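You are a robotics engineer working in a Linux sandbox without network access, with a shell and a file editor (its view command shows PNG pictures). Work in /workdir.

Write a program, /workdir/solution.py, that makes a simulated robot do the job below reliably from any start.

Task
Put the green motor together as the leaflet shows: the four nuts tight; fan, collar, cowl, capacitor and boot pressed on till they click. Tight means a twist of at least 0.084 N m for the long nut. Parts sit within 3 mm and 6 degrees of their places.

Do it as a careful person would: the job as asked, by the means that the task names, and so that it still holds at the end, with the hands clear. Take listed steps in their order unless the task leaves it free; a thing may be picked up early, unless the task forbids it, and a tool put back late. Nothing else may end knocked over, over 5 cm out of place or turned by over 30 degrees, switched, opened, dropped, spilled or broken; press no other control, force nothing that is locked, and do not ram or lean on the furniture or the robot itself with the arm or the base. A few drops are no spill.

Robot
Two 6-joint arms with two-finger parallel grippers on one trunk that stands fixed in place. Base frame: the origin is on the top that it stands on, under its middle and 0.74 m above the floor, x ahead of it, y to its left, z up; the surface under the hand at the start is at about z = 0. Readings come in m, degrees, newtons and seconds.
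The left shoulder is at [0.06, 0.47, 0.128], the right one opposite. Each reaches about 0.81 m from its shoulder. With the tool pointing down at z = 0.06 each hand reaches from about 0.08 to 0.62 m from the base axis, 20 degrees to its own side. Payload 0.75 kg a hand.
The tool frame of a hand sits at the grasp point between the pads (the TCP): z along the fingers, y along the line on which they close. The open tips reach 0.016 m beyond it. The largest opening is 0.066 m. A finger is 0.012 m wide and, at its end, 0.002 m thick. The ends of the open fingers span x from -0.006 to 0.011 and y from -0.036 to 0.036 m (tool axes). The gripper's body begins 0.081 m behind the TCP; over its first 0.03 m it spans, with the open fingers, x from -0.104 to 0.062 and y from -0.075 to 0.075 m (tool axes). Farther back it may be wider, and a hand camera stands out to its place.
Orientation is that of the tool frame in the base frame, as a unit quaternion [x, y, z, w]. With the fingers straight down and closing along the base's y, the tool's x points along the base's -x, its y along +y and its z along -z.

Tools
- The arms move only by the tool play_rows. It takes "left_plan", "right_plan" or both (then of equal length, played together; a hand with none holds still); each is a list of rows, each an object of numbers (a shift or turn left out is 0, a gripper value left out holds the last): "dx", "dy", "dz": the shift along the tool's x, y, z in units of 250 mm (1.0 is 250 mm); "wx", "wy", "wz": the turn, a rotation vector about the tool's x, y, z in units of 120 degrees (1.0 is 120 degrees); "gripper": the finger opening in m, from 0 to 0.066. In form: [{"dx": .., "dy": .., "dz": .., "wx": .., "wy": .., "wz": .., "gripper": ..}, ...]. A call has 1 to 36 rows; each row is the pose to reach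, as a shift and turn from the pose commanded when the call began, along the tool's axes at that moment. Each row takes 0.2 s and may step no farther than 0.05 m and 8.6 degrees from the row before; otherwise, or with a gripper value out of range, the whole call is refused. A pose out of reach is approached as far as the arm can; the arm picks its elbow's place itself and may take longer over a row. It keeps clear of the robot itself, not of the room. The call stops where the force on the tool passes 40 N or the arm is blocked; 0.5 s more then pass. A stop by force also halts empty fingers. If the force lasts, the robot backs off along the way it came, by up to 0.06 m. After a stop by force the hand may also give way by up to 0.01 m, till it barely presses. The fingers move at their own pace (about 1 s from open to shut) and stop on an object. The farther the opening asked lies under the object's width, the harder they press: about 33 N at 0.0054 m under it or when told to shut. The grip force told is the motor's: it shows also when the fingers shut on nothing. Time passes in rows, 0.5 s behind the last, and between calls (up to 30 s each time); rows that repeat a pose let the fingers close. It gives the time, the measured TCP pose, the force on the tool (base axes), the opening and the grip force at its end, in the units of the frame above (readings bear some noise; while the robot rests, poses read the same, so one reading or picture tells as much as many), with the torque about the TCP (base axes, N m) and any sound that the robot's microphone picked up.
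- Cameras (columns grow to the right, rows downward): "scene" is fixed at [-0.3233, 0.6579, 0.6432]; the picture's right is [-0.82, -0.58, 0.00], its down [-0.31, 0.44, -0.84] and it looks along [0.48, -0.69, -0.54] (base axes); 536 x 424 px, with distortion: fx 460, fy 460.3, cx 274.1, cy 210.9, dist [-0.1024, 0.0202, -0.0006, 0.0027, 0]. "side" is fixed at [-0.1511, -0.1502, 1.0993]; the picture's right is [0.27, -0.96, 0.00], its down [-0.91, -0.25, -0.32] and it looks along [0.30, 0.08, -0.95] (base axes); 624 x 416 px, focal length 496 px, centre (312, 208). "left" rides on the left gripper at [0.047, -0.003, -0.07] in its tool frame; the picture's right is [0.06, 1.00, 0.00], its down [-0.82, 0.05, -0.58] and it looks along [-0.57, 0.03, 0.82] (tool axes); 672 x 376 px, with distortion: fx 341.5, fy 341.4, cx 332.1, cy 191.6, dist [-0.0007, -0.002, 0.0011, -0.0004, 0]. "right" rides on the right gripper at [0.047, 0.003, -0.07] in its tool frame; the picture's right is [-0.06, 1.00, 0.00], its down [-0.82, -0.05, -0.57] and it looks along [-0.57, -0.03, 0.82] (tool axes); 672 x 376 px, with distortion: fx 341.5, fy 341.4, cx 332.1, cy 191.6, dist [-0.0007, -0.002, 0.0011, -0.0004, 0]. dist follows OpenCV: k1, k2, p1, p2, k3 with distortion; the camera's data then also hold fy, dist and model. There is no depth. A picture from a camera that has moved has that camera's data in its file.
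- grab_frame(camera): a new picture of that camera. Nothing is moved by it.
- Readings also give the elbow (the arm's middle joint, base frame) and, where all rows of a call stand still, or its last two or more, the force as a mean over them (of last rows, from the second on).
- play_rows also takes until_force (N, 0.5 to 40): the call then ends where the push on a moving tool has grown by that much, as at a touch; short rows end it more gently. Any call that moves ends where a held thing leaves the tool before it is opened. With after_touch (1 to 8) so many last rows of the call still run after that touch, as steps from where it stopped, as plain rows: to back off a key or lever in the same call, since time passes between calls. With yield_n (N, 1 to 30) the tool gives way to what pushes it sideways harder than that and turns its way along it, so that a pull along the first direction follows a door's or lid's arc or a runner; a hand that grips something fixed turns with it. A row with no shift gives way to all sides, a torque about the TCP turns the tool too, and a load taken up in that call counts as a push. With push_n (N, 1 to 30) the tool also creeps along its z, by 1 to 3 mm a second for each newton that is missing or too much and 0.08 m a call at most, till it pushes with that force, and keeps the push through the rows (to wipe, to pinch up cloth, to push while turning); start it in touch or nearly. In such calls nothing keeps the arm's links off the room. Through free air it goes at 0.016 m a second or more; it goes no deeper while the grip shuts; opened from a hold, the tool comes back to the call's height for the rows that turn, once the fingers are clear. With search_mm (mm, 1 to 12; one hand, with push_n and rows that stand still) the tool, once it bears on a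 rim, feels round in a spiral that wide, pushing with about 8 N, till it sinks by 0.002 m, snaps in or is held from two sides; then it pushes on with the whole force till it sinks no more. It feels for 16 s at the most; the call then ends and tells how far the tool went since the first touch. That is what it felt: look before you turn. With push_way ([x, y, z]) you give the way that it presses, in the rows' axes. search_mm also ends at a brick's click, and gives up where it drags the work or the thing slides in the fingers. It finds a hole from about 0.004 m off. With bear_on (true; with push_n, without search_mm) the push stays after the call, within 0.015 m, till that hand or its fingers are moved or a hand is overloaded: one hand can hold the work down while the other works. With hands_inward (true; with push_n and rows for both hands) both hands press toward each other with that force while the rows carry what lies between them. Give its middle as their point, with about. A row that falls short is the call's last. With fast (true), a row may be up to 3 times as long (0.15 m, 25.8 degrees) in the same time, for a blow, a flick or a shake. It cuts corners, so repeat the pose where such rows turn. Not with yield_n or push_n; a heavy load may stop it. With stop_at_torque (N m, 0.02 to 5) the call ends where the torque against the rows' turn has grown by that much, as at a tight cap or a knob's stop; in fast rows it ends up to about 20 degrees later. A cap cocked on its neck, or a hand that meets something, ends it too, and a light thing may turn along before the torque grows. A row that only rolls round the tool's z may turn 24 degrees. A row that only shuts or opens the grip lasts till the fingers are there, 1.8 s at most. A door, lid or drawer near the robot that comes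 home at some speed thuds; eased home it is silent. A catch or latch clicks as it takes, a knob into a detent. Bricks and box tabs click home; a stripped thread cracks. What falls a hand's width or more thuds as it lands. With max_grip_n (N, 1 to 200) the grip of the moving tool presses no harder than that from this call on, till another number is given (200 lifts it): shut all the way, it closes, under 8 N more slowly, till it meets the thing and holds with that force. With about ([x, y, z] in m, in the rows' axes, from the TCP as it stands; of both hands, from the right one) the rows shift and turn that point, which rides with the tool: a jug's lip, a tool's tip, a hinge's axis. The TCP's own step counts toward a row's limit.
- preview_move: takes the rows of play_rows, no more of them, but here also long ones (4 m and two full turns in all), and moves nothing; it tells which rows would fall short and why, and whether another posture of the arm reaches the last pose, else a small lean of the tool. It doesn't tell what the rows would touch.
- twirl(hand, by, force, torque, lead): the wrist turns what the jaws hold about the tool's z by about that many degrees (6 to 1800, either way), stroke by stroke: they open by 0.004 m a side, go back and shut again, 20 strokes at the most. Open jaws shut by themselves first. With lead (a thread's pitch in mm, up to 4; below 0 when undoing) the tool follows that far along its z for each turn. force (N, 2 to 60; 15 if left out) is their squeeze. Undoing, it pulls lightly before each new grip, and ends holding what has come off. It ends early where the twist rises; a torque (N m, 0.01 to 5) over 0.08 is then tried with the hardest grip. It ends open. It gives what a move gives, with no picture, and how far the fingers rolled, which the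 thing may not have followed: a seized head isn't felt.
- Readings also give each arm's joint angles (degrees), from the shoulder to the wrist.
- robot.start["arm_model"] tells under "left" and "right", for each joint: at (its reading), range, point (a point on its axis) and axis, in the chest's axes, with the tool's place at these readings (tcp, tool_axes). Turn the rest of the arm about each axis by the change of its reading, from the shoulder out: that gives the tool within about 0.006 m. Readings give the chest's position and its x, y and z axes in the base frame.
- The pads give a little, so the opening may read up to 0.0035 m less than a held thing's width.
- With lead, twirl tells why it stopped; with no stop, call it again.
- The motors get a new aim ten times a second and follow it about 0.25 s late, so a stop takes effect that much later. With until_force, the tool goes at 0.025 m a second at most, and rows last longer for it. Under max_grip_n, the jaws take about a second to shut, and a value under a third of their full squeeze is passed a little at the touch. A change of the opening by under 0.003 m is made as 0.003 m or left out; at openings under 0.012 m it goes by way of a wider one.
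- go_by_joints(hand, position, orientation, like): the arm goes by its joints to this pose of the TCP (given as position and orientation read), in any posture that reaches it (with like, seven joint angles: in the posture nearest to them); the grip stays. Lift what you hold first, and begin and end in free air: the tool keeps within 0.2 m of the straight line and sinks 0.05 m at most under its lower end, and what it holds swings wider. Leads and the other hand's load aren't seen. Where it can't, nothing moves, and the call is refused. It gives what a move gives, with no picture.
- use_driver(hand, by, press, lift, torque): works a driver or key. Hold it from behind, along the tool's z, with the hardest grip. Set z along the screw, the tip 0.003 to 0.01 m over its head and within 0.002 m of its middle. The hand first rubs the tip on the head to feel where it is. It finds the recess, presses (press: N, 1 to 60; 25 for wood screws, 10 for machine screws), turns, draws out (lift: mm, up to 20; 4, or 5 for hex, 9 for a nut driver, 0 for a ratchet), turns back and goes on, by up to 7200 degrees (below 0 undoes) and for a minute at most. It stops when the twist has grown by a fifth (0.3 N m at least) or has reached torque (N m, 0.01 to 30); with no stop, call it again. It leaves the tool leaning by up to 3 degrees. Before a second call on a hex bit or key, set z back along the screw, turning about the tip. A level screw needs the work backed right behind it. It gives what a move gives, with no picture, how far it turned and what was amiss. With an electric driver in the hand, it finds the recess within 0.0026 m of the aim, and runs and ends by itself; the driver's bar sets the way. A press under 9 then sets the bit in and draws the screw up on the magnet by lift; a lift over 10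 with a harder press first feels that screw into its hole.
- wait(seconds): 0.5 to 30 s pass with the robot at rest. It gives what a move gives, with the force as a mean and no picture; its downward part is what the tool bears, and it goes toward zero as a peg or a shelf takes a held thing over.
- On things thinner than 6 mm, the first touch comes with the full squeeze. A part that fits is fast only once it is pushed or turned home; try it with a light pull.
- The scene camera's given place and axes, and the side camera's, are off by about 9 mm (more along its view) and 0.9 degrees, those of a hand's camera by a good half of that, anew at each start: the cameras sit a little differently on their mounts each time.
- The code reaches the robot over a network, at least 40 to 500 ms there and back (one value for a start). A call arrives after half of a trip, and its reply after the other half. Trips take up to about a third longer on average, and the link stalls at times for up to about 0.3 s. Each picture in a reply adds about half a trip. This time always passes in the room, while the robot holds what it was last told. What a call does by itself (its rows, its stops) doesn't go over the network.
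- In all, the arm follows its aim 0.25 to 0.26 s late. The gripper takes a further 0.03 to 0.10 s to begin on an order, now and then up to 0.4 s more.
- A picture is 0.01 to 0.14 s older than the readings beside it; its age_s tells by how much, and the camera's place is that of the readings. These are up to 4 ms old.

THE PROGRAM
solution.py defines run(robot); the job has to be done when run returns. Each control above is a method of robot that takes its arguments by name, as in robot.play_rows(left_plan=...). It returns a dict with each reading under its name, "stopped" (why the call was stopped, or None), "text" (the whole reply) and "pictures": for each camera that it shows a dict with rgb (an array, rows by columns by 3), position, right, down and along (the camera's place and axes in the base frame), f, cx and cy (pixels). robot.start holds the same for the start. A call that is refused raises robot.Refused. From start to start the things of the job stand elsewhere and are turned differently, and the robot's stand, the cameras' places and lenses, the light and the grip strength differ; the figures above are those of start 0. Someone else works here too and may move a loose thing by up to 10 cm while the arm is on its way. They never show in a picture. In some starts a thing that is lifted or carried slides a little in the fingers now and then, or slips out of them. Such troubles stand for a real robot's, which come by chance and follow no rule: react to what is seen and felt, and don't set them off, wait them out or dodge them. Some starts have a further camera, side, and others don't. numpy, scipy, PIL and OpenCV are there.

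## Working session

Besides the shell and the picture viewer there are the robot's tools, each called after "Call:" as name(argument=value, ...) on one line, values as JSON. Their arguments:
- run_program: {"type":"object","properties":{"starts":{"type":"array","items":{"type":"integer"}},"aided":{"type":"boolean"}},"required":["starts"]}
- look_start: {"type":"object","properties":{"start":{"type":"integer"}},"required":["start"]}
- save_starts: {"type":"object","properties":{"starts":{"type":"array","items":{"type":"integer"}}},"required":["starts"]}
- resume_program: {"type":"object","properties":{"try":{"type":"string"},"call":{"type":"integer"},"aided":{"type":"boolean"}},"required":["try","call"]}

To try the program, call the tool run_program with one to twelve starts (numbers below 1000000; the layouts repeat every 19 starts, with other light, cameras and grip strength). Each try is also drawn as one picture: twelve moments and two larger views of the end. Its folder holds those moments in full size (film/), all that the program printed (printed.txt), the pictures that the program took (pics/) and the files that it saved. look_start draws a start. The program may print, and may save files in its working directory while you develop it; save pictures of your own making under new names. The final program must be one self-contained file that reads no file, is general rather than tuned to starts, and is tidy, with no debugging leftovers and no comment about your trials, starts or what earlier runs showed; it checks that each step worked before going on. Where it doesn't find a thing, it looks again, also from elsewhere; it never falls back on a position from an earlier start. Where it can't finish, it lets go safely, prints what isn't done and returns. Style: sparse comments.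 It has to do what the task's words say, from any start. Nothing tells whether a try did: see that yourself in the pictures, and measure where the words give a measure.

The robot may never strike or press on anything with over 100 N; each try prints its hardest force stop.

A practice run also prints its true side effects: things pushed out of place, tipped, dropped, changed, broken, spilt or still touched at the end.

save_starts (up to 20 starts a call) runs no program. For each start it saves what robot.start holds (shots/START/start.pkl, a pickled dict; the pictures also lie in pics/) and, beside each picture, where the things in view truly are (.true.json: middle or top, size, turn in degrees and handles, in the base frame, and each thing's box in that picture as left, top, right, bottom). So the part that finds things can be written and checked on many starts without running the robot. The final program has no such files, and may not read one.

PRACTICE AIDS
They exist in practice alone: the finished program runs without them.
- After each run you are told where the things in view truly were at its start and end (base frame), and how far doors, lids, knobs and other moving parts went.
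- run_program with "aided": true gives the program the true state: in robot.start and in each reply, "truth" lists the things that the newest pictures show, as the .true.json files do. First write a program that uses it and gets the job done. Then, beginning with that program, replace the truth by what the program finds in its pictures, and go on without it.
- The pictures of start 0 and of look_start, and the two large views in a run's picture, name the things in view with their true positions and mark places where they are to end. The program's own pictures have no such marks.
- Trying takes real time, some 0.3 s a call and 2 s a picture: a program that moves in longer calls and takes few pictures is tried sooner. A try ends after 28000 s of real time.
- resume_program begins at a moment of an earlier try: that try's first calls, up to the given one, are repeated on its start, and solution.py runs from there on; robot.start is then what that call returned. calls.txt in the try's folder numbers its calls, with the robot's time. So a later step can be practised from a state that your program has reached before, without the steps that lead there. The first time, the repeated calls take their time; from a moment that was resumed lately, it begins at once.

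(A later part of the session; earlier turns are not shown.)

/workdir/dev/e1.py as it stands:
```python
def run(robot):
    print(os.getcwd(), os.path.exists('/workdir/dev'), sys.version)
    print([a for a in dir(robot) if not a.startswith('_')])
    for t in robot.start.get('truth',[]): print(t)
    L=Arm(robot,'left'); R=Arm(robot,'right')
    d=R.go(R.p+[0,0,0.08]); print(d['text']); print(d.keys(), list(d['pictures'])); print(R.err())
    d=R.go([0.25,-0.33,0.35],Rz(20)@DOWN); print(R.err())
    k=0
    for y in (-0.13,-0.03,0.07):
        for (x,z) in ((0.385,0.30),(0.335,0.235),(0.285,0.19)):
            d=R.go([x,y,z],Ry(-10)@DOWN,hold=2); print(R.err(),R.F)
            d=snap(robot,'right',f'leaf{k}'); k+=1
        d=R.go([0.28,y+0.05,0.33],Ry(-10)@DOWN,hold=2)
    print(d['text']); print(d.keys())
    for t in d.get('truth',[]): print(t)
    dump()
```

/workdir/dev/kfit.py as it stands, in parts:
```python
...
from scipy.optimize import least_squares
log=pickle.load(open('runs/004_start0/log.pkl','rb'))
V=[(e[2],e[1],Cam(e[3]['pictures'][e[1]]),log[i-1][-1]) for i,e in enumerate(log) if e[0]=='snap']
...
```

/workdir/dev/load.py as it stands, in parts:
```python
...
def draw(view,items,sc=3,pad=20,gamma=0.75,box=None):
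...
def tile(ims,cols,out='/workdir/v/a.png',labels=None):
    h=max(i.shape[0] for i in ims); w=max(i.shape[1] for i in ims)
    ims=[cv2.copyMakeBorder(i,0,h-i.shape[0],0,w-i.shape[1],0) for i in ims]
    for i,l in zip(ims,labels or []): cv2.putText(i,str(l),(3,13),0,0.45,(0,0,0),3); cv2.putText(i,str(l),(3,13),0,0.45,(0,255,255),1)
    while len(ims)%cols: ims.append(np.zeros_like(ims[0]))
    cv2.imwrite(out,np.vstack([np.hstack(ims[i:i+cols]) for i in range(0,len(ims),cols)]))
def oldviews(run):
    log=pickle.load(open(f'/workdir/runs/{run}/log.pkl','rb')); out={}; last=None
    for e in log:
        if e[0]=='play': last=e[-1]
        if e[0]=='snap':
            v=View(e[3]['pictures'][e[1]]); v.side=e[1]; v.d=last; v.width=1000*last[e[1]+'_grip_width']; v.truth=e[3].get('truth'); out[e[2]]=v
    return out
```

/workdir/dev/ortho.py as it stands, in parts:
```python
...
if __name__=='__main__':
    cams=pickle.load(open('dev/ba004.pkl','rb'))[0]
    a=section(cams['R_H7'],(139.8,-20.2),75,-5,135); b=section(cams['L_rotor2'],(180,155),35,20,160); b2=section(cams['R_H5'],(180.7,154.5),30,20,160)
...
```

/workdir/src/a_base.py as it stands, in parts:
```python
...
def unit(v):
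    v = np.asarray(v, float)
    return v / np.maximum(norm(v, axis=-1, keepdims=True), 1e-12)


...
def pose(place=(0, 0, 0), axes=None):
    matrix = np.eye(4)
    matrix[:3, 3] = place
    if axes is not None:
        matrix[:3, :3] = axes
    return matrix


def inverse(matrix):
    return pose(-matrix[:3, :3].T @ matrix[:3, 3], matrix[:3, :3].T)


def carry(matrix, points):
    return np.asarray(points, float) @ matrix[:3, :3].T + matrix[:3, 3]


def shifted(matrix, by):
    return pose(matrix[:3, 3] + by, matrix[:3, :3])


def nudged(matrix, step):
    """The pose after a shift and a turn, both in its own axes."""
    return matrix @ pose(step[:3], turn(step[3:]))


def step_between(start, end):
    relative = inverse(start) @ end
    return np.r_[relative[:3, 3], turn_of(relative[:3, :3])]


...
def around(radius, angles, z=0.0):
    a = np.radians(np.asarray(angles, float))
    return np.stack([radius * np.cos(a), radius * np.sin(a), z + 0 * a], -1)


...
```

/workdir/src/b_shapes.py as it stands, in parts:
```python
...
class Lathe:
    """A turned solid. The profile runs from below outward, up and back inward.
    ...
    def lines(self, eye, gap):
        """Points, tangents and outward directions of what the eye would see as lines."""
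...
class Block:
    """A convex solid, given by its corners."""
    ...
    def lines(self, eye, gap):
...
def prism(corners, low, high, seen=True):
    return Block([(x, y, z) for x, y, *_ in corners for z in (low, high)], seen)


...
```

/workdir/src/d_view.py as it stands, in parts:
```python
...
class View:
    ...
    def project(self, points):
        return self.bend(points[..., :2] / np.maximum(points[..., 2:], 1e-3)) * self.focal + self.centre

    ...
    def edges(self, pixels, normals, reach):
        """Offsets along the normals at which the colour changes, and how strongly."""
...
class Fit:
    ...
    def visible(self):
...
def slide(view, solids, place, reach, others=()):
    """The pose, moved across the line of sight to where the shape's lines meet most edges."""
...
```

View /workdir/v/a.png

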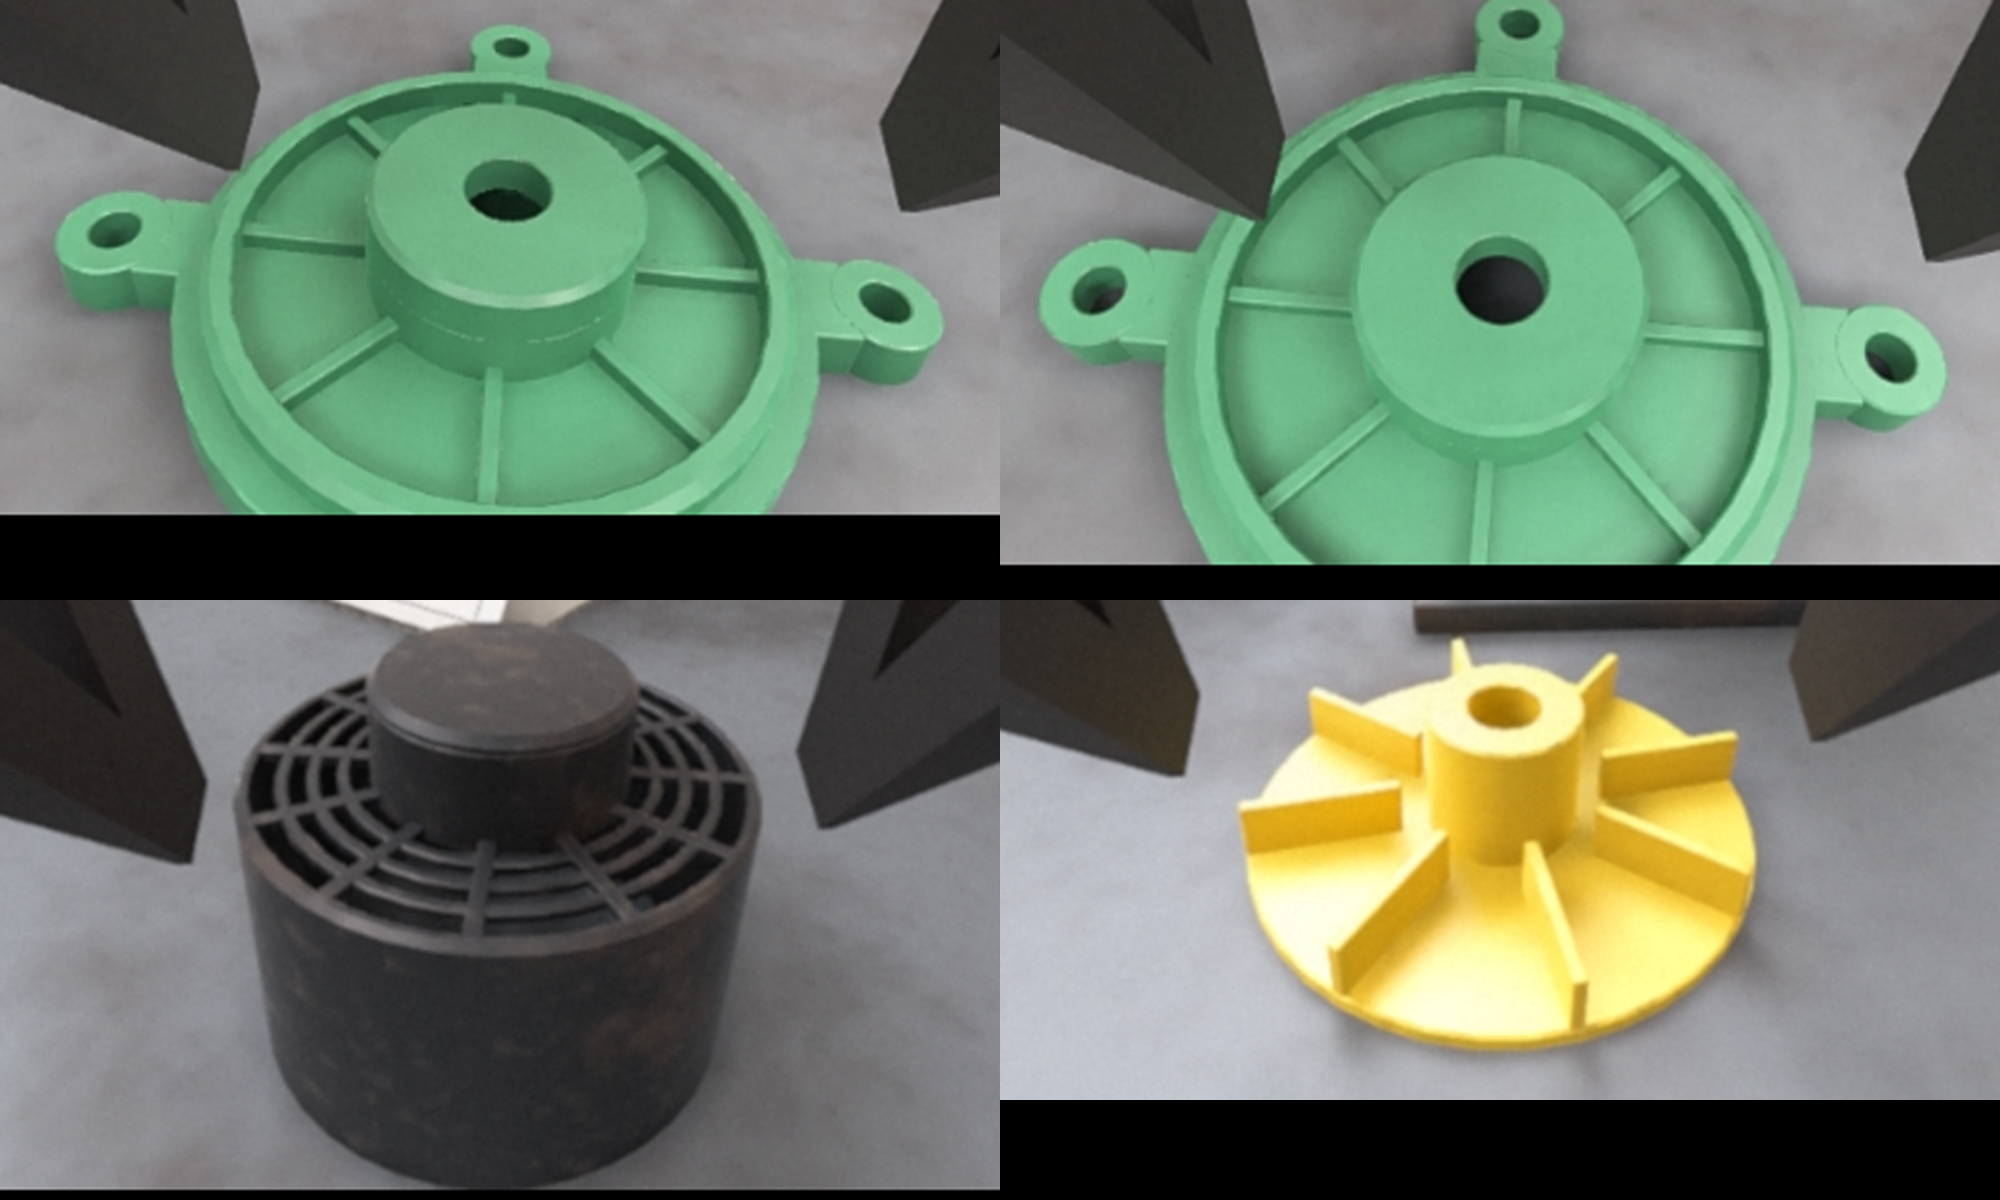

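View /workdir/v/b.png

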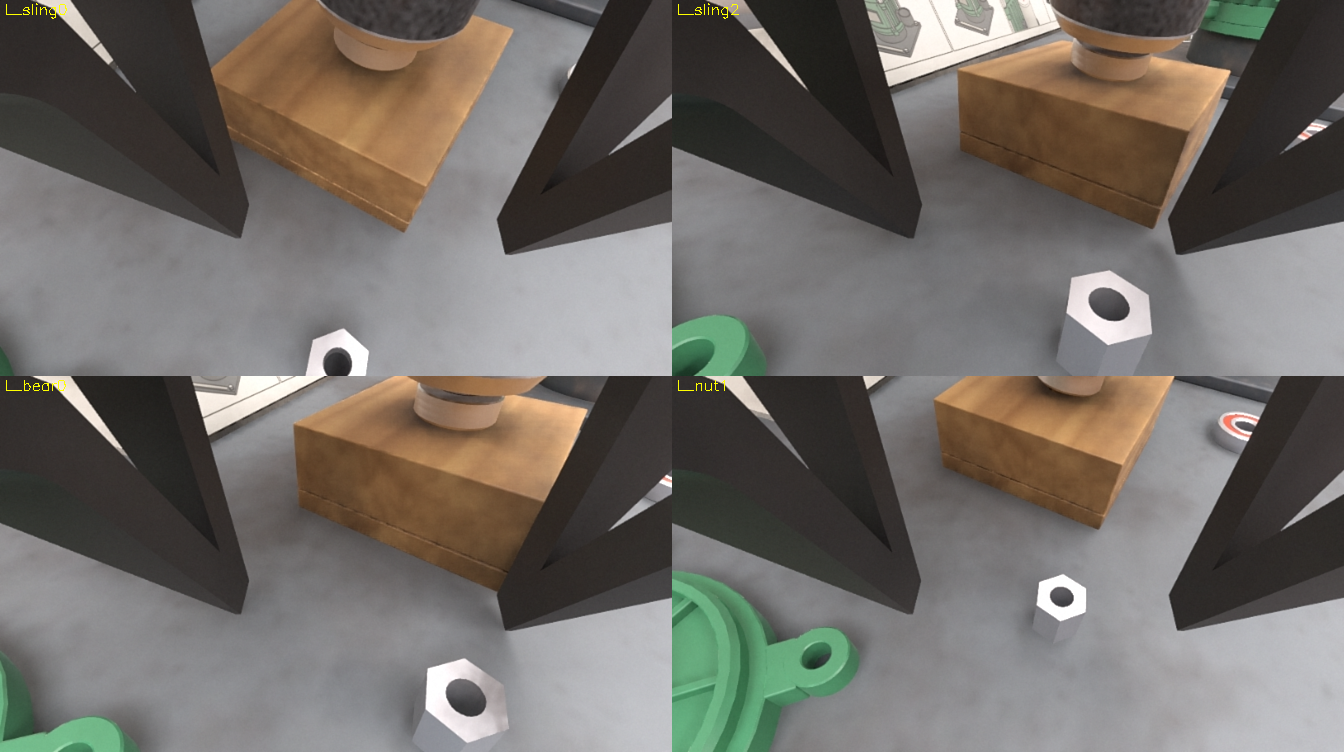

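```bash
cd /workdir; cat > dev/shape.py <<'EOF'
exec(open('/workdir/dev/load.py').read())
sys.path.insert(0,'/workdir/dev')
from scipy.spatial import cKDTree
def ba_views():
    V=oldviews('004_start0'); cams=pickle.load(open('dev/ba004.pkl','rb'))[0]
    for n,v in V.items():
        v.camera=pose(cams[n].c*1000,cams[n].R); v.name=n
        v.screens=[(fingers(v.width),inverse(shifted(mount(v.side),[-2.4,7.5,6.1] if v.side=='left' else [-1,.3,5.3])))]
    return V
def mount(side):
    s=1 if side=='right' else -1
    c=np.array([47,3*s,-70.]); along=unit(np.array([-0.5736,-0.0335*s,0.8185])); right=unit([-0.0595*s,0.9982,0]); right=unit(right-along*(right@along))
    return pose(c,np.array([right,np.cross(along,right),along]).T)
if 'fingers' not in globals():
  def fingers(w):
    return [Block([(x,s*(y+w/2),z) for x,y,z in [(7,-1,17),(-5.5,-1,17),(7,4,17),(-5.5,4,17),(13,15,-20),(-23,3,-35),(-30,4,-60),(20,30,-60),(-30,45,-60)]]) for s in (-1,1)]
def refine(model,P,items,free,reaches=(6,4,3,2,2),sig=2.0):
    "items: [view, place in camera frame, spread]"
    P=dict(P); P0=dict(P); guess=[it[1] for it in items]; cur=list(guess)
    for reach in reaches:
        solids=model(**P); n=len(free); N=np.zeros((n+6*len(items),)*2); b=np.zeros(len(N)); fits=[]
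        pert=[model(**{**P,k:P[k]+0.01}) for k in free]
        for i,(v,_,S) in enumerate(items):
            f=Fit.__new__(Fit); f.view,f.solids,f.place,f.others=v,solids,cur[i],()
            pts,px,nr=f.visible(); off,st=v.edges(px,nr,reach+1)
            lk=st/(st+8)*np.exp(-0.5*(off/(0.6*reach))**2); best=np.arange(len(pts)),lk.argmax(1); w=lk[best]/(lk[best]+0.15)/0.4**2*min(1,200/len(pts)); r=off[best]
            J=np.zeros((len(pts),len(N))); eye=inverse(cur[i])[:3,3]
            for k,m in enumerate(pert):
                Q=np.vstack([s.lines(eye,3.5*norm(eye)/v.focal[0])[0] for s in m if s.seen]); d,j=cKDTree(Q).query(pts)
                J[:,k]=np.where(d<0.06,((v.project(carry(cur[i],Q[j]))-px)*nr).sum(1)/0.01,0)
            for k,e in enumerate(np.eye(6)*0.02): J[:,n+6*i+k]=((v.project(carry(nudged(cur[i],e),pts))-px)*nr).sum(1)/0.02
            N+=J.T@(w[:,None]*J); b+=J.T@(w*r); sl=slice(n+6*i,n+6*i+6); Si=np.linalg.inv(S); N[sl,sl]+=Si; b[sl]-=Si@step_between(guess[i],cur[i])
            f.points=pts; f.hits=(np.abs(r)<0.9)&(st[best]>2.5); fits.append(f)
        for k,name in enumerate(free): N[k,k]+=sig**-2; b[k]-=(P[name]-P0[name])/sig**2
        x=np.linalg.solve(N,b); sd=np.sqrt(np.diag(np.linalg.inv(N)))
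        for k,name in enumerate(free): P[name]+=x[k]
        for i in range(len(items)): cur[i]=nudged(cur[i],x[n+6*i:n+6*i+6])
    print(', '.join(f'{k}={P[k]:.2f}({s:.2f})' for k,s in zip(free,sd)),'hits',[round(f.hits.mean(),2) for f in fits])
    return P,fits
def item(v,world,solids,S=(3,3,1,0.7,0.7,2),reach=12):
    p=inverse(v.camera)@world; p=slide(v,solids,p,reach); return [v,p,np.diag(np.square(S))]
EOF
cat > dev/s1.py <<'EOF'
exec(open('/workdir/dev/shape.py').read())
V=ba_views()
def shield(R=47,hf=6,Ro=42.3,Ri=39.5,hr=14,fl=9,Rh=18,ch=0.8,hole=5.6,ht=20,L=55.5,lr=8,lh=7,lo=3.4,cr=0.8):
    out=[Lathe((13,0),(R,0),(R,hf,1),(Ro,hf),(Ro,hr-cr,1),(Ro-cr,hr),(Ri,hr,1),(Ri,fl),(Rh,fl),(Rh,24-ch,1),(Rh-ch,24),(hole,24,1),(hole,ht),(13,ht))]
    for a in (45,135,225,315):
        out.append(Lathe((lo,0),(lr,0),(lr,lh,1),(lo,lh,1),at=around(L,a)))
        out.append(prism(np.array([(45,-6.5,0),(45,6.5,0),(L-4,6.5,0),(L-4,-6.5,0)])@rz(a).T,0,lh+0.2,seen=False))
    return out
import inspect
def dflt(m): return {k:float(p.default) for k,p in inspect.signature(m).parameters.items()}
P=dflt(shield)
its=[item(V[n],pose([226,321,0],rz(-85)),shield()) for n in ('L_shield0','L_shield1','L_shield2','L_nut0')]
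P,fits=refine(shield,P,its,[k for k in P if k not in('L','fl')],reaches=(6,6,4,4,3,3,2,2,2))
ims=[draw(f.view,[f],640) for f in fits[:3]]
def cowl(R=44,h=50,c=1,Ri=41.5,Rk=20,ck=1.5):
    return [Lathe((42.5,0),(R,0),(R,h-c,1),(R-c,h),(Ri,h,1),(Ri,h-2)),Lathe((0,h-2),(Rk,h-2),(Rk,68.5-ck,1),(Rk-ck,68.5),(0,68.5)),Lathe((0,h-3),(42,h-3),(42,h-1),(0,h-1),seen=False)]
P=dflt(cowl); its=[item(V[n],pose([232,-315,0]),cowl()) for n in ('R_cowl0','R_cowl1','R_cowl2')]
P,fits=refine(cowl,P,its,[k for k in P if k not in('R',)],reaches=(6,6,4,4,3,3,2,2,2)); ims+=[draw(f.view,[f],640) for f in fits[1:3]]
def fan(R=37,t=2,Rh=10.5,hole=5.2):
    return [Lathe((hole,0),(R,0),(R,t),(Rh,t),(Rh,22,1),(hole,22,1))]
P=dflt(fan); its=[item(V[n],pose([87,-143,0]),fan()) for n in ('R_fan0','R_fan1','R_fan2')]
P,fits=refine(fan,P,its,[k for k in P if k not in('R',)],reaches=(6,6,4,4,3,3,2,2,2)); ims+=[draw(f.view,[f],640) for f in fits[2:3]]
tile(ims,3)
EOF
time python3 dev/s1.py
```

```text
R=45.84(0.03), hf=4.26(0.11), Ro=41.49(0.03), Ri=38.81(0.03), hr=15.20(0.06), Rh=18.47(0.02), ch=0.01(0.02), hole=5.91(0.04), ht=18.03(0.13), lr=7.89(0.02), lh=8.88(0.06), lo=3.51(0.02), cr=2.52(0.06) hits [np.float64(0.77), np.float64(0.26), np.float64(0.55), np.float64(0.59)]
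h=50.34(0.11), c=1.18(0.05), Ri=41.55(0.02), Rk=21.59(0.02), ck=1.94(0.13) hits [np.float64(0.86), np.float64(0.7), np.float64(0.82)]
t=2.47(0.09), Rh=10.78(0.01), hole=5.22(0.02) hits [np.float64(0.89), np.float64(0.8), np.float64(0.83)]
real	0m3.506s
user	0m3.149s
sys	0m0.373s
```

View /workdir/v/a.png

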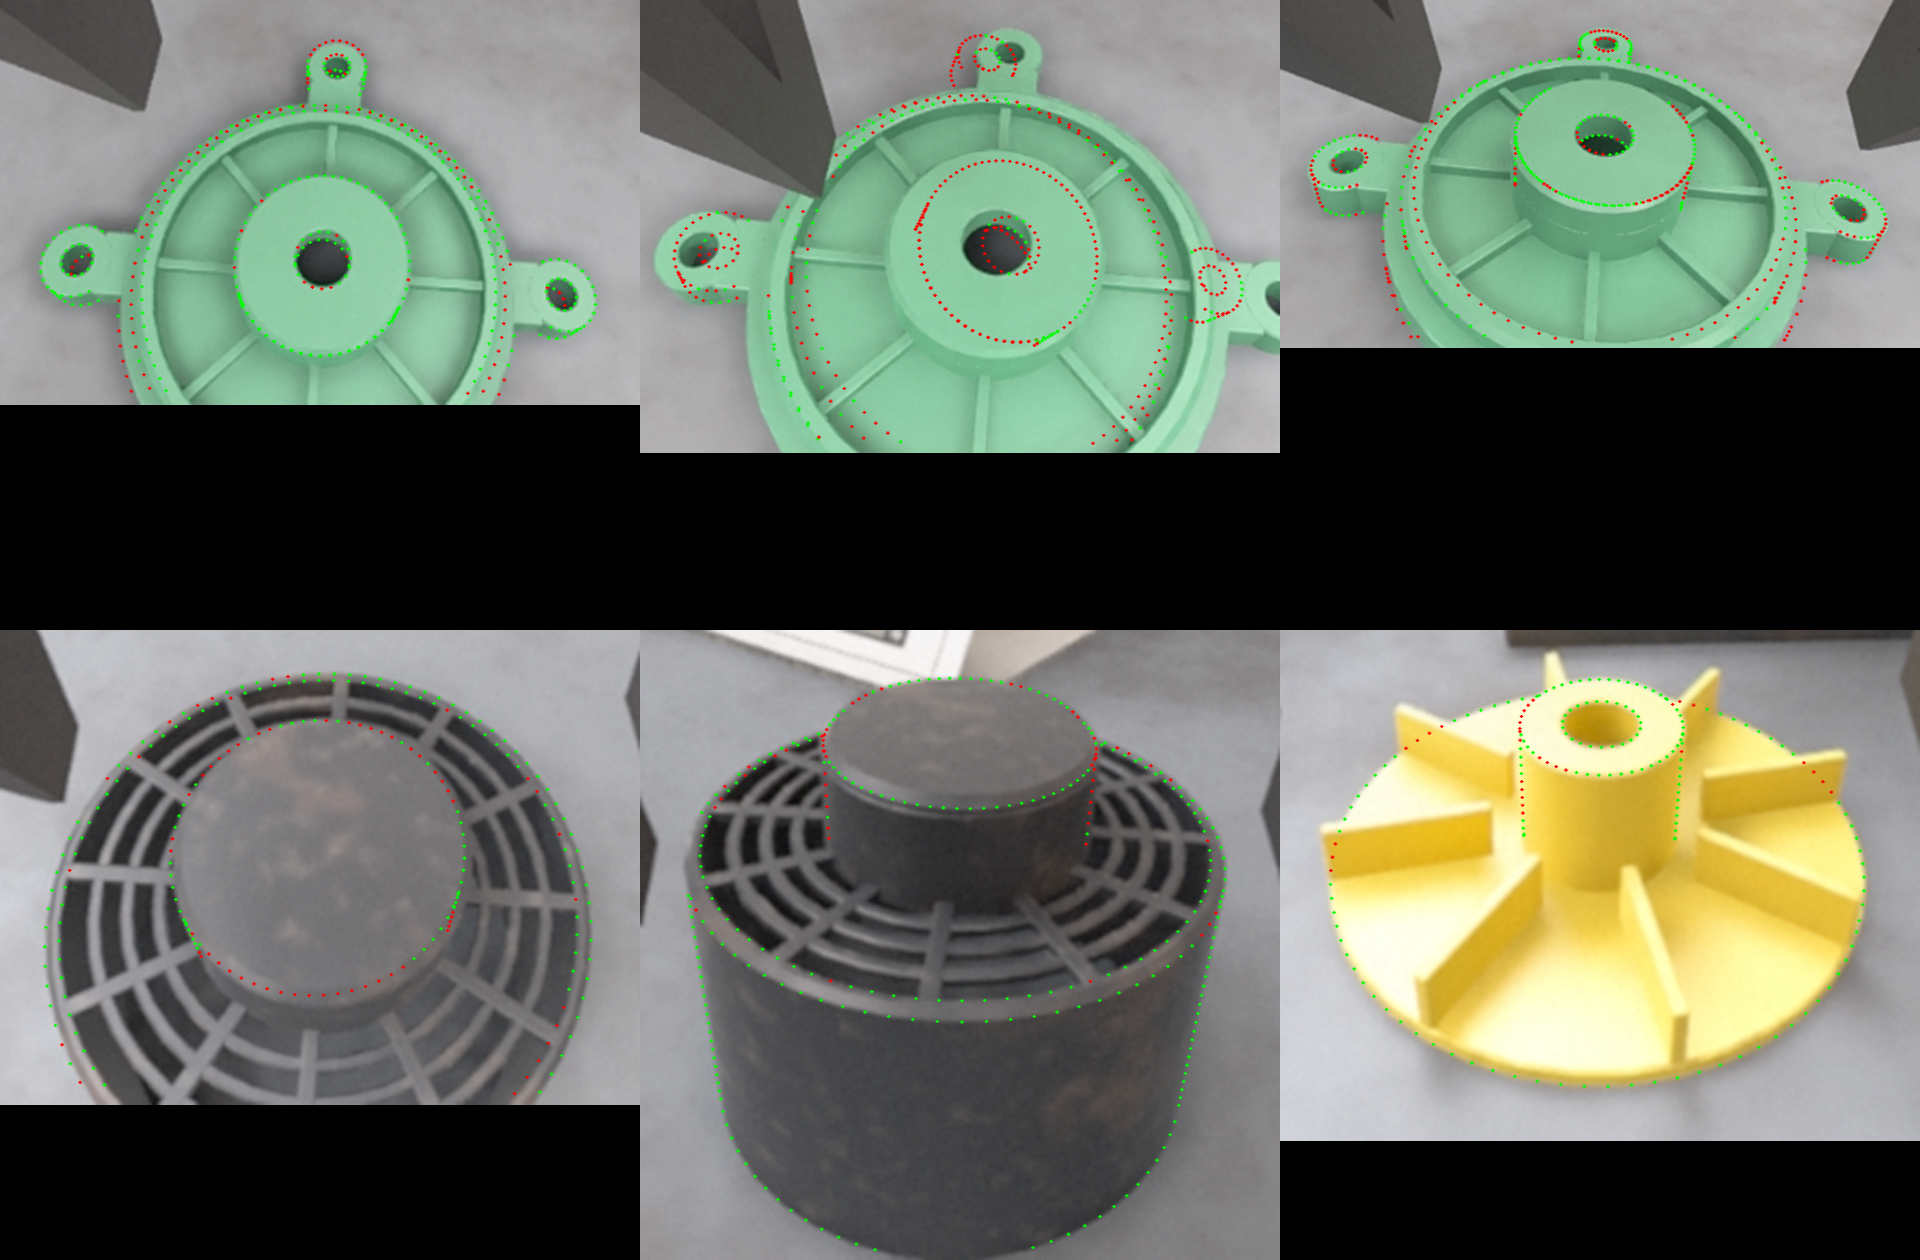

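```bash
cd /workdir; cat >> dev/shape.py <<'EOF'
import inspect
def dflt(m): return {k:float(p.default) for k,p in inspect.signature(m).parameters.items()}
def pnp(v,place,pts,px):
    from scipy.optimize import least_squares
    px=np.array([671,375])-np.array(px); r=least_squares(lambda x:np.r_[(v.project(carry(nudged(place,x),pts))-px).ravel(),x*[.01,.01,.01,.3,.3,.01]],np.zeros(6)); print(r.fun[:-6].round(1),r.x.round(1)); return nudged(place,r.x)
EOF
cat > dev/s1.py <<'EOF'
exec(open('/workdir/dev/shape.py').read())
V=ba_views()
def shield(R=46.5,hf=7,Ro=41,Ri=38,hr=15,fl=9,Rh=18.5,ch=0.8,hole=5.8,ht=18.5,L=55.5,lr=8,lh=7,lo=3.5,cr=1,cl=0.5):
    out=[Lathe((13,0),(R,0),(R,hf,1),(Ro,hf),(Ro,hr-cr,1),(Ro-cr,hr),(Ri,hr,1),(Ri,fl),(Rh,fl),(Rh,24-ch,1),(Rh-ch,24),(hole,24,1),(hole,ht),(13,ht))]
    for a in (45,135,225,315):
        out.append(Lathe((lo,0),(lr,0),(lr,lh-cl,1),(lr-cl,lh),(lo,lh,1),at=around(L,a)))
        out.append(prism(np.array([(45,-6.5,0),(45,6.5,0),(L-4,6.5,0),(L-4,-6.5,0)])@rz(a).T,0,lh+0.2,seen=False))
    return out
P=dflt(shield); W=pose([226,321,0],rz(-85))
pts=np.vstack([around(55.5,[135,45,-45],7),[0,0,24]])
its=[item(V[n],W,shield()) for n in ('L_shield0','L_shield1','L_shield2','L_nut0')]
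its[1][1]=pnp(V['L_shield1'],its[1][1],pts,[(175,266),(343,159.2),(491,292.8),(335.8,262)])
its[2][1]=pnp(V['L_shield2'],its[2][1],pts,[(191,262),(349.4,188.8),(499,290.8),(348.2,246)])
its=its[:3]
P,fits=refine(shield,P,its,[k for k in P if k not in('L','fl','cl','cr','ch')],reaches=(4,4,3,3,2,2,2))
ims=[draw(f.view,[f],900) for f in fits[1:3]]
def housing(R=47,Ri=42,h=108,bore=23.5,hb=96,S=55.5,sr=3,st=127.5,sc=0.6,cy=-73,cx=0,cR=20,ci=15.5,ct=77,cb=52,lr=8,ch=1,pl=68,ph=8):
    out=[Lathe((bore,28),(R,28),(R,h-ch,1),(R-ch,h),(Ri,h,1),(Ri,hb),(bore,hb,1)),
         Lathe((28,90),(51,90),(51,30),(28,30),seen=False),Lathe((27,hb),(40,hb),(40,h-3),(27,h-3),seen=False),
         Lathe((0,cb),(cR,cb),(cR,ct,1),(ci,ct,1),(ci,cb+3),(0,cb+3),at=(cx,cy)),box(pl,pl,0,ph)]
    out[1]=Lathe((28,30),(51,30),(51,100),(47,100),(47,90),(28,90),seen=False)
    for a in (45,135,225,315):
        out.append(Lathe((0,h),(sr,h),(sr,st-sc),(sr-sc,st),(0,st),at=around(S,a)))
        out.append(Lathe((0,h-7),(lr,h-7),(lr,h-.5,1),(lr-.5,h),(0,h),at=around(S,a)))
        out.append(prism(np.array([(45,-6.5,0),(45,6.5,0),(S-4,6.5,0),(S-4,-6.5,0)])@rz(a).T,h-7,h+0.3,seen=False))
    return out
P=dflt(housing); W=pose([139.8,-20.2,0]); names=[f'R_H{k}' for k in range(8)]
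its=[item(V[n],W,housing(),(1,1,1,.3,.3,.5),2) for n in names]
P,fits=refine(housing,P,its,[k for k in P if k not in('sc','ch')],reaches=(6,6,4,4,3,3,2,2,2))
ims+=[draw(f.view,[f],900,box=(130,0,540,376)) for f in (fits[1],fits[6])]
tile(ims,2)
EOF
time python3 dev/s1.py
```

```text
[ 0.  -0.5  0.2  0.6  0.5 -0.8 -0.6  0.8] [-11.9  -2.3  23.2 -10.6  -8.3  -6.1]
[-0.3 -1.3 -0.   0.7  0.5 -1.3 -0.1  2. ] [-1.4 -0.4  3.1  0.9 -1.1  0. ]
R=45.76(0.07), hf=6.25(0.16), Ro=39.92(0.03), Ri=37.10(0.03), hr=15.31(0.06), Rh=18.63(0.02), hole=5.88(0.03), ht=18.27(0.12), lr=7.77(0.02), lh=8.80(0.05), lo=3.52(0.03) hits [np.float64(0.71), np.float64(0.65), np.float64(0.65)]
R=45.66(0.06), Ri=40.29(0.05), h=105.25(0.13), bore=23.08(0.03), hb=94.56(0.13), S=56.39(0.07), sr=2.96(0.01), st=125.26(0.15), cy=-73.32(0.11), cx=0.30(0.05), cR=18.86(0.04), ci=15.75(0.05), ct=73.25(0.11), cb=48.18(0.11), lr=6.34(0.02), pl=67.74(0.09), ph=6.29(0.07) hits [np.float64(0.82), np.float64(0.83), np.float64(0.8), np.float64(0.77), np.float64(0.77), np.float64(0.52), np.float64(0.64), np.float64(0.67)]
real	0m7.935s
user	0m12.521s
sys	0m0.318s
```

View /workdir/v/a.png

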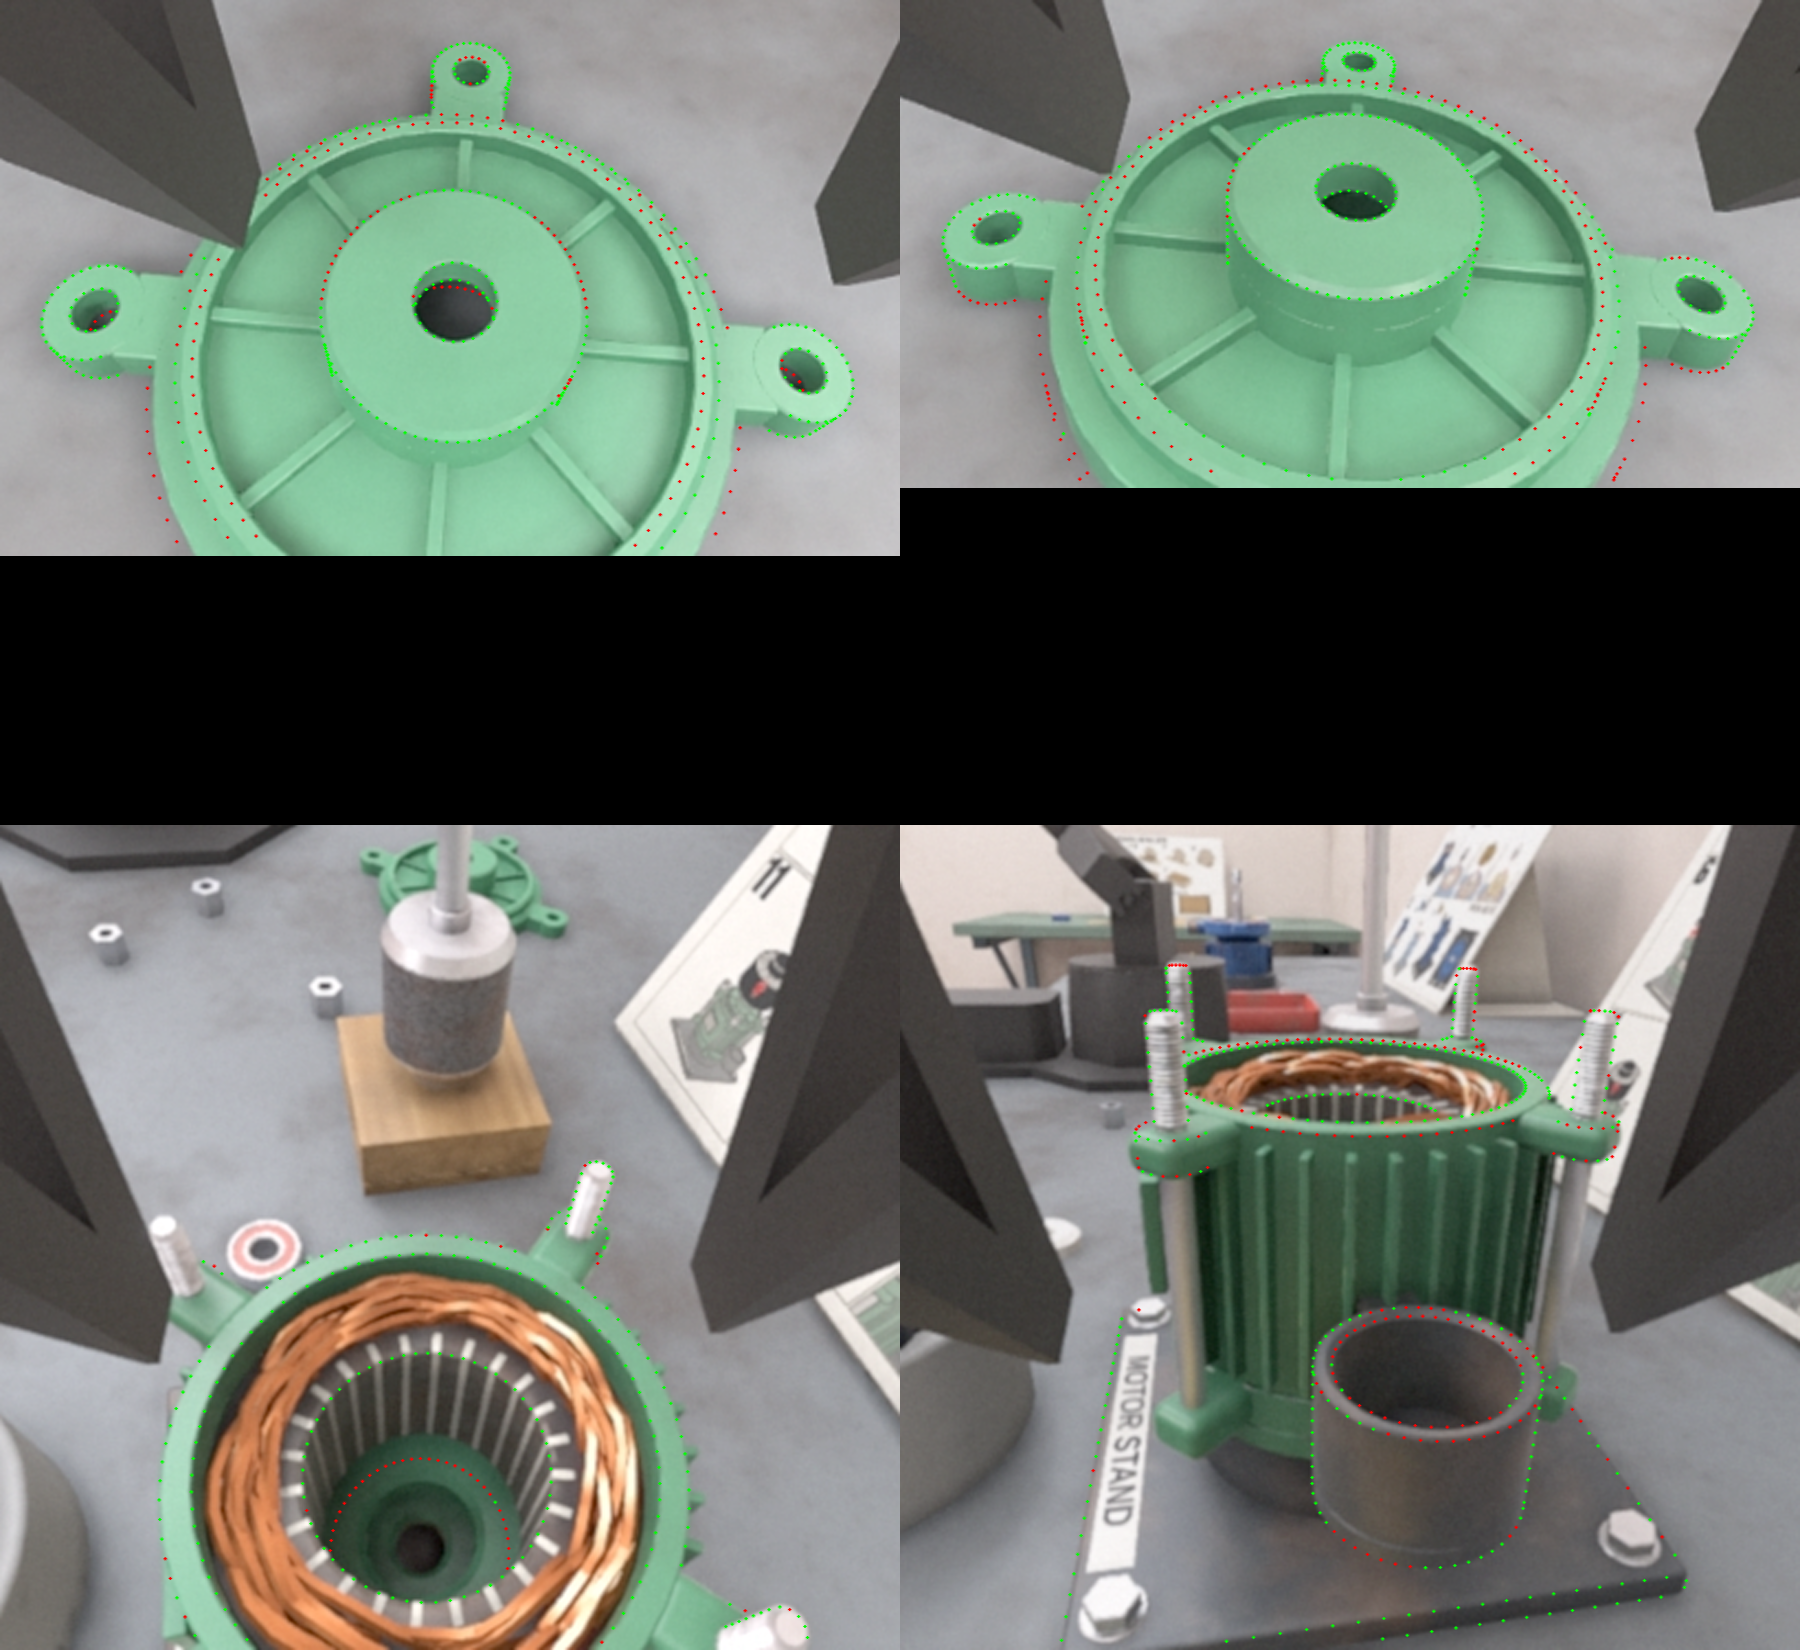

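```bash
cd /workdir; cat > dev/s1.py <<'EOF'
exec(open('/workdir/dev/shape.py').read())
V=ba_views()
def shield(R=44.5,hf=8,Ro=40.5,Ri=35.8,hr=14.5,fl=9,Rh=18.5,ch=0.8,hole=5.8,ht=18.5,L=55.5,lr=7.8,lh=8,lo=3.5,cr=1.5,cl=0.5):
    out=[Lathe((13,0),(R,0),(R,hf,1),(Ro,hf),(Ro,hr-cr,1),(Ro-cr,hr),(Ri,hr,1),(Ri,fl),(Rh,fl),(Rh,24-ch,1),(Rh-ch,24),(hole,24,1),(hole,ht),(13,ht))]
    for a in (45,135,225,315):
        out.append(Lathe((lo,0),(lr,0),(lr,lh-cl,1),(lr-cl,lh),(lo,lh,1),at=around(L,a)))
        out.append(prism(np.array([(42,-6.5,0),(42,6.5,0),(L-4,6.5,0),(L-4,-6.5,0)])@rz(a).T,0,lh+0.2,seen=False))
    return out
P=dflt(shield); W=pose([226,321,0],rz(-85))
pts=np.vstack([around(55.5,[135,45,-45],8),[0,0,24]])
its=[item(V[n],W,shield()) for n in ('L_shield0','L_shield1','L_shield2')]
its[1][1]=pnp(V['L_shield1'],its[1][1],pts,[(175,266),(343,159.2),(491,292.8),(335.8,262)])
its[2][1]=pnp(V['L_shield2'],its[2][1],pts,[(191,262),(349.4,188.8),(499,290.8),(348.2,246)])
for it in its: it[2]=it[2]*9
P,fits=refine(shield,P,its,[k for k in P if k not in('L','fl','cl','ch')],reaches=(3,3,3,2,2,2))
ims=[draw(f.view,[f],600) for f in fits[1:3]]
def ring(h):
    def m(R=10,r=5.2,c=0.6,ci=0.3): return [Lathe((r,0),(R,0),(R,h-c,1),(R-c,h),(r+ci,h),(r,h-ci,1))]
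    return m
for name,h,R,xy,vs in (('seal',8,10,(-16,-101),['R_seal0']),('spacer',8,8,(-76,-132),['R_spacer0','R_seal0']),('collar',9,8.5,(11,-345),['R_collar0']),('bear',8,13,(105,96),['L_rotor2','L_nut0'])):
    m=ring(h); P=dflt(m); P['R']=R; its=[item(V[n],pose([*xy,0]),m(**P),(6,6,8,.7,.7,2),40) for n in vs]
    P,fits=refine(m,P,its,['r','c'],reaches=(6,4,3,2,2)); ims.append(draw(fits[0].view,fits[:1],290,pad=8))
def can(h):
    def m(R=10,c=1.5,cz=1.5): return [Lathe((0,0),(R,0),(R,h-cz,1),(R-c,h),(0,h))]
    return m
for name,h,R,xy,vs in (('cap',56,15,(208,-155),['R_cap0','R_cap1']),('boot',15,18,(83,-271),['R_boot0'])):
    m=can(h); P=dflt(m); P['R']=R; its=[item(V[n],pose([*xy,0]),m(**P),(6,6,8,.7,.7,2),40) for n in vs]
    P,fits=refine(m,P,its,['c','cz'],reaches=(6,4,3,2,2)); ims.append(draw(fits[-1].view,fits[-1:],290,pad=8))
def nut(R=7.5,r=3): return [prism(around(R,range(30,390,60)),0,14),Lathe((r,0),(r+.5,0),(r+.5,13.99),(r,14.2,1))]
P=dflt(nut); its=[item(V[n],pose([143,234,0],rz(-99)),nut(),(6,6,8,.7,.7,2),40) for n in ['L_nut0']]
P,fits=refine(nut,P,its,['r'],reaches=(6,4,3,2,2)); ims.append(draw(fits[-1].view,fits[-1:],290,pad=8))
def rotor(b=13,b0=20,b1=28,c0=35,c1=80,k=19,k1=85,s=7,s1=92):
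    return [Lathe((0,0),(5,0),(5,b0),(b,b0,1),(b,b1,1),(7,b1),(7,c0-5),(k,c0-5),(22.5,c0,1),(22.5,c1,1),(k,k1,1),(s,k1),(s,s1,1),(5,s1),(5,164),(4,165),(0,165))]
P=dflt(rotor); its=[item(V[n],pose([180,155,8]),rotor(),(2,2,1,.4,.4,2),8) for n in ['L_rotor2','L_rotor1','R_H5','R_H1','L_nut0']]
P,fits=refine(rotor,P,its,list(P),reaches=(6,4,3,2,2)); ims.append(draw(fits[0].view,fits[:1],590,pad=8))
tile(ims[2:-1],4,'v/b.png'); b=cv2.imread('v/b.png'); tile([ims[0],ims[1]],1,'v/c.png'); c=cv2.imread('v/c.png'); H=max(b.shape[0],c.shape[0],ims[-1].shape[0])
cv2.imwrite('v/a.png',np.hstack([cv2.copyMakeBorder(i,0,H-i.shape[0],0,0,0) for i in (c,b,ims[-1])]))
EOF
time python3 dev/s1.py
```

```text
[ 0.1 -0.2  0.2  0.3  0.4 -0.5 -0.6  0.3] [-11.6  -6.1  21.6 -10.9  -7.9  -6.2]
[-0.1 -0.6  0.   0.3  0.2 -0.6 -0.1  1. ] [-1.5 -1.2  1.6  0.5 -0.6  0. ]
R=44.49(0.04), hf=8.41(0.10), Ro=40.38(0.03), Ri=36.66(0.03), hr=13.80(0.06), Rh=18.60(0.02), hole=5.87(0.03), ht=18.26(0.12), lr=7.77(0.02), lh=8.80(0.05), lo=3.54(0.02), cr=1.02(0.08) hits [np.float64(0.87), np.float64(0.85), np.float64(0.94)]
r=5.88(0.03), c=0.90(0.05) hits [np.float64(0.69)]
r=5.93(0.02), c=0.39(0.04) hits [np.float64(0.97), np.float64(0.64)]
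r=5.34(0.13), c=3.93(0.66) hits [np.float64(0.13)]
r=4.99(0.08), c=0.01(0.12) hits [np.float64(0.55), np.float64(0.33)]
c=4.09(0.29), cz=3.03(0.20) hits [np.float64(0.98), np.float64(0.98)]
c=1.50(2.00), cz=1.66(0.21) hits [np.float64(0.9)]
r=2.94(0.03) hits [np.float64(0.91)]
b=11.42(0.13), b0=18.24(0.21), b1=28.00(2.00), c0=36.76(0.13), c1=78.15(0.14), k=19.75(0.03), k1=83.84(0.13), s=6.97(0.04), s1=90.94(0.14) hits [np.float64(0.73), np.float64(0.91), np.float64(0.69), np.float64(0.81), np.float64(0.28)]
real	0m3.571s
user	0m3.724s
sys	0m0.434s
```

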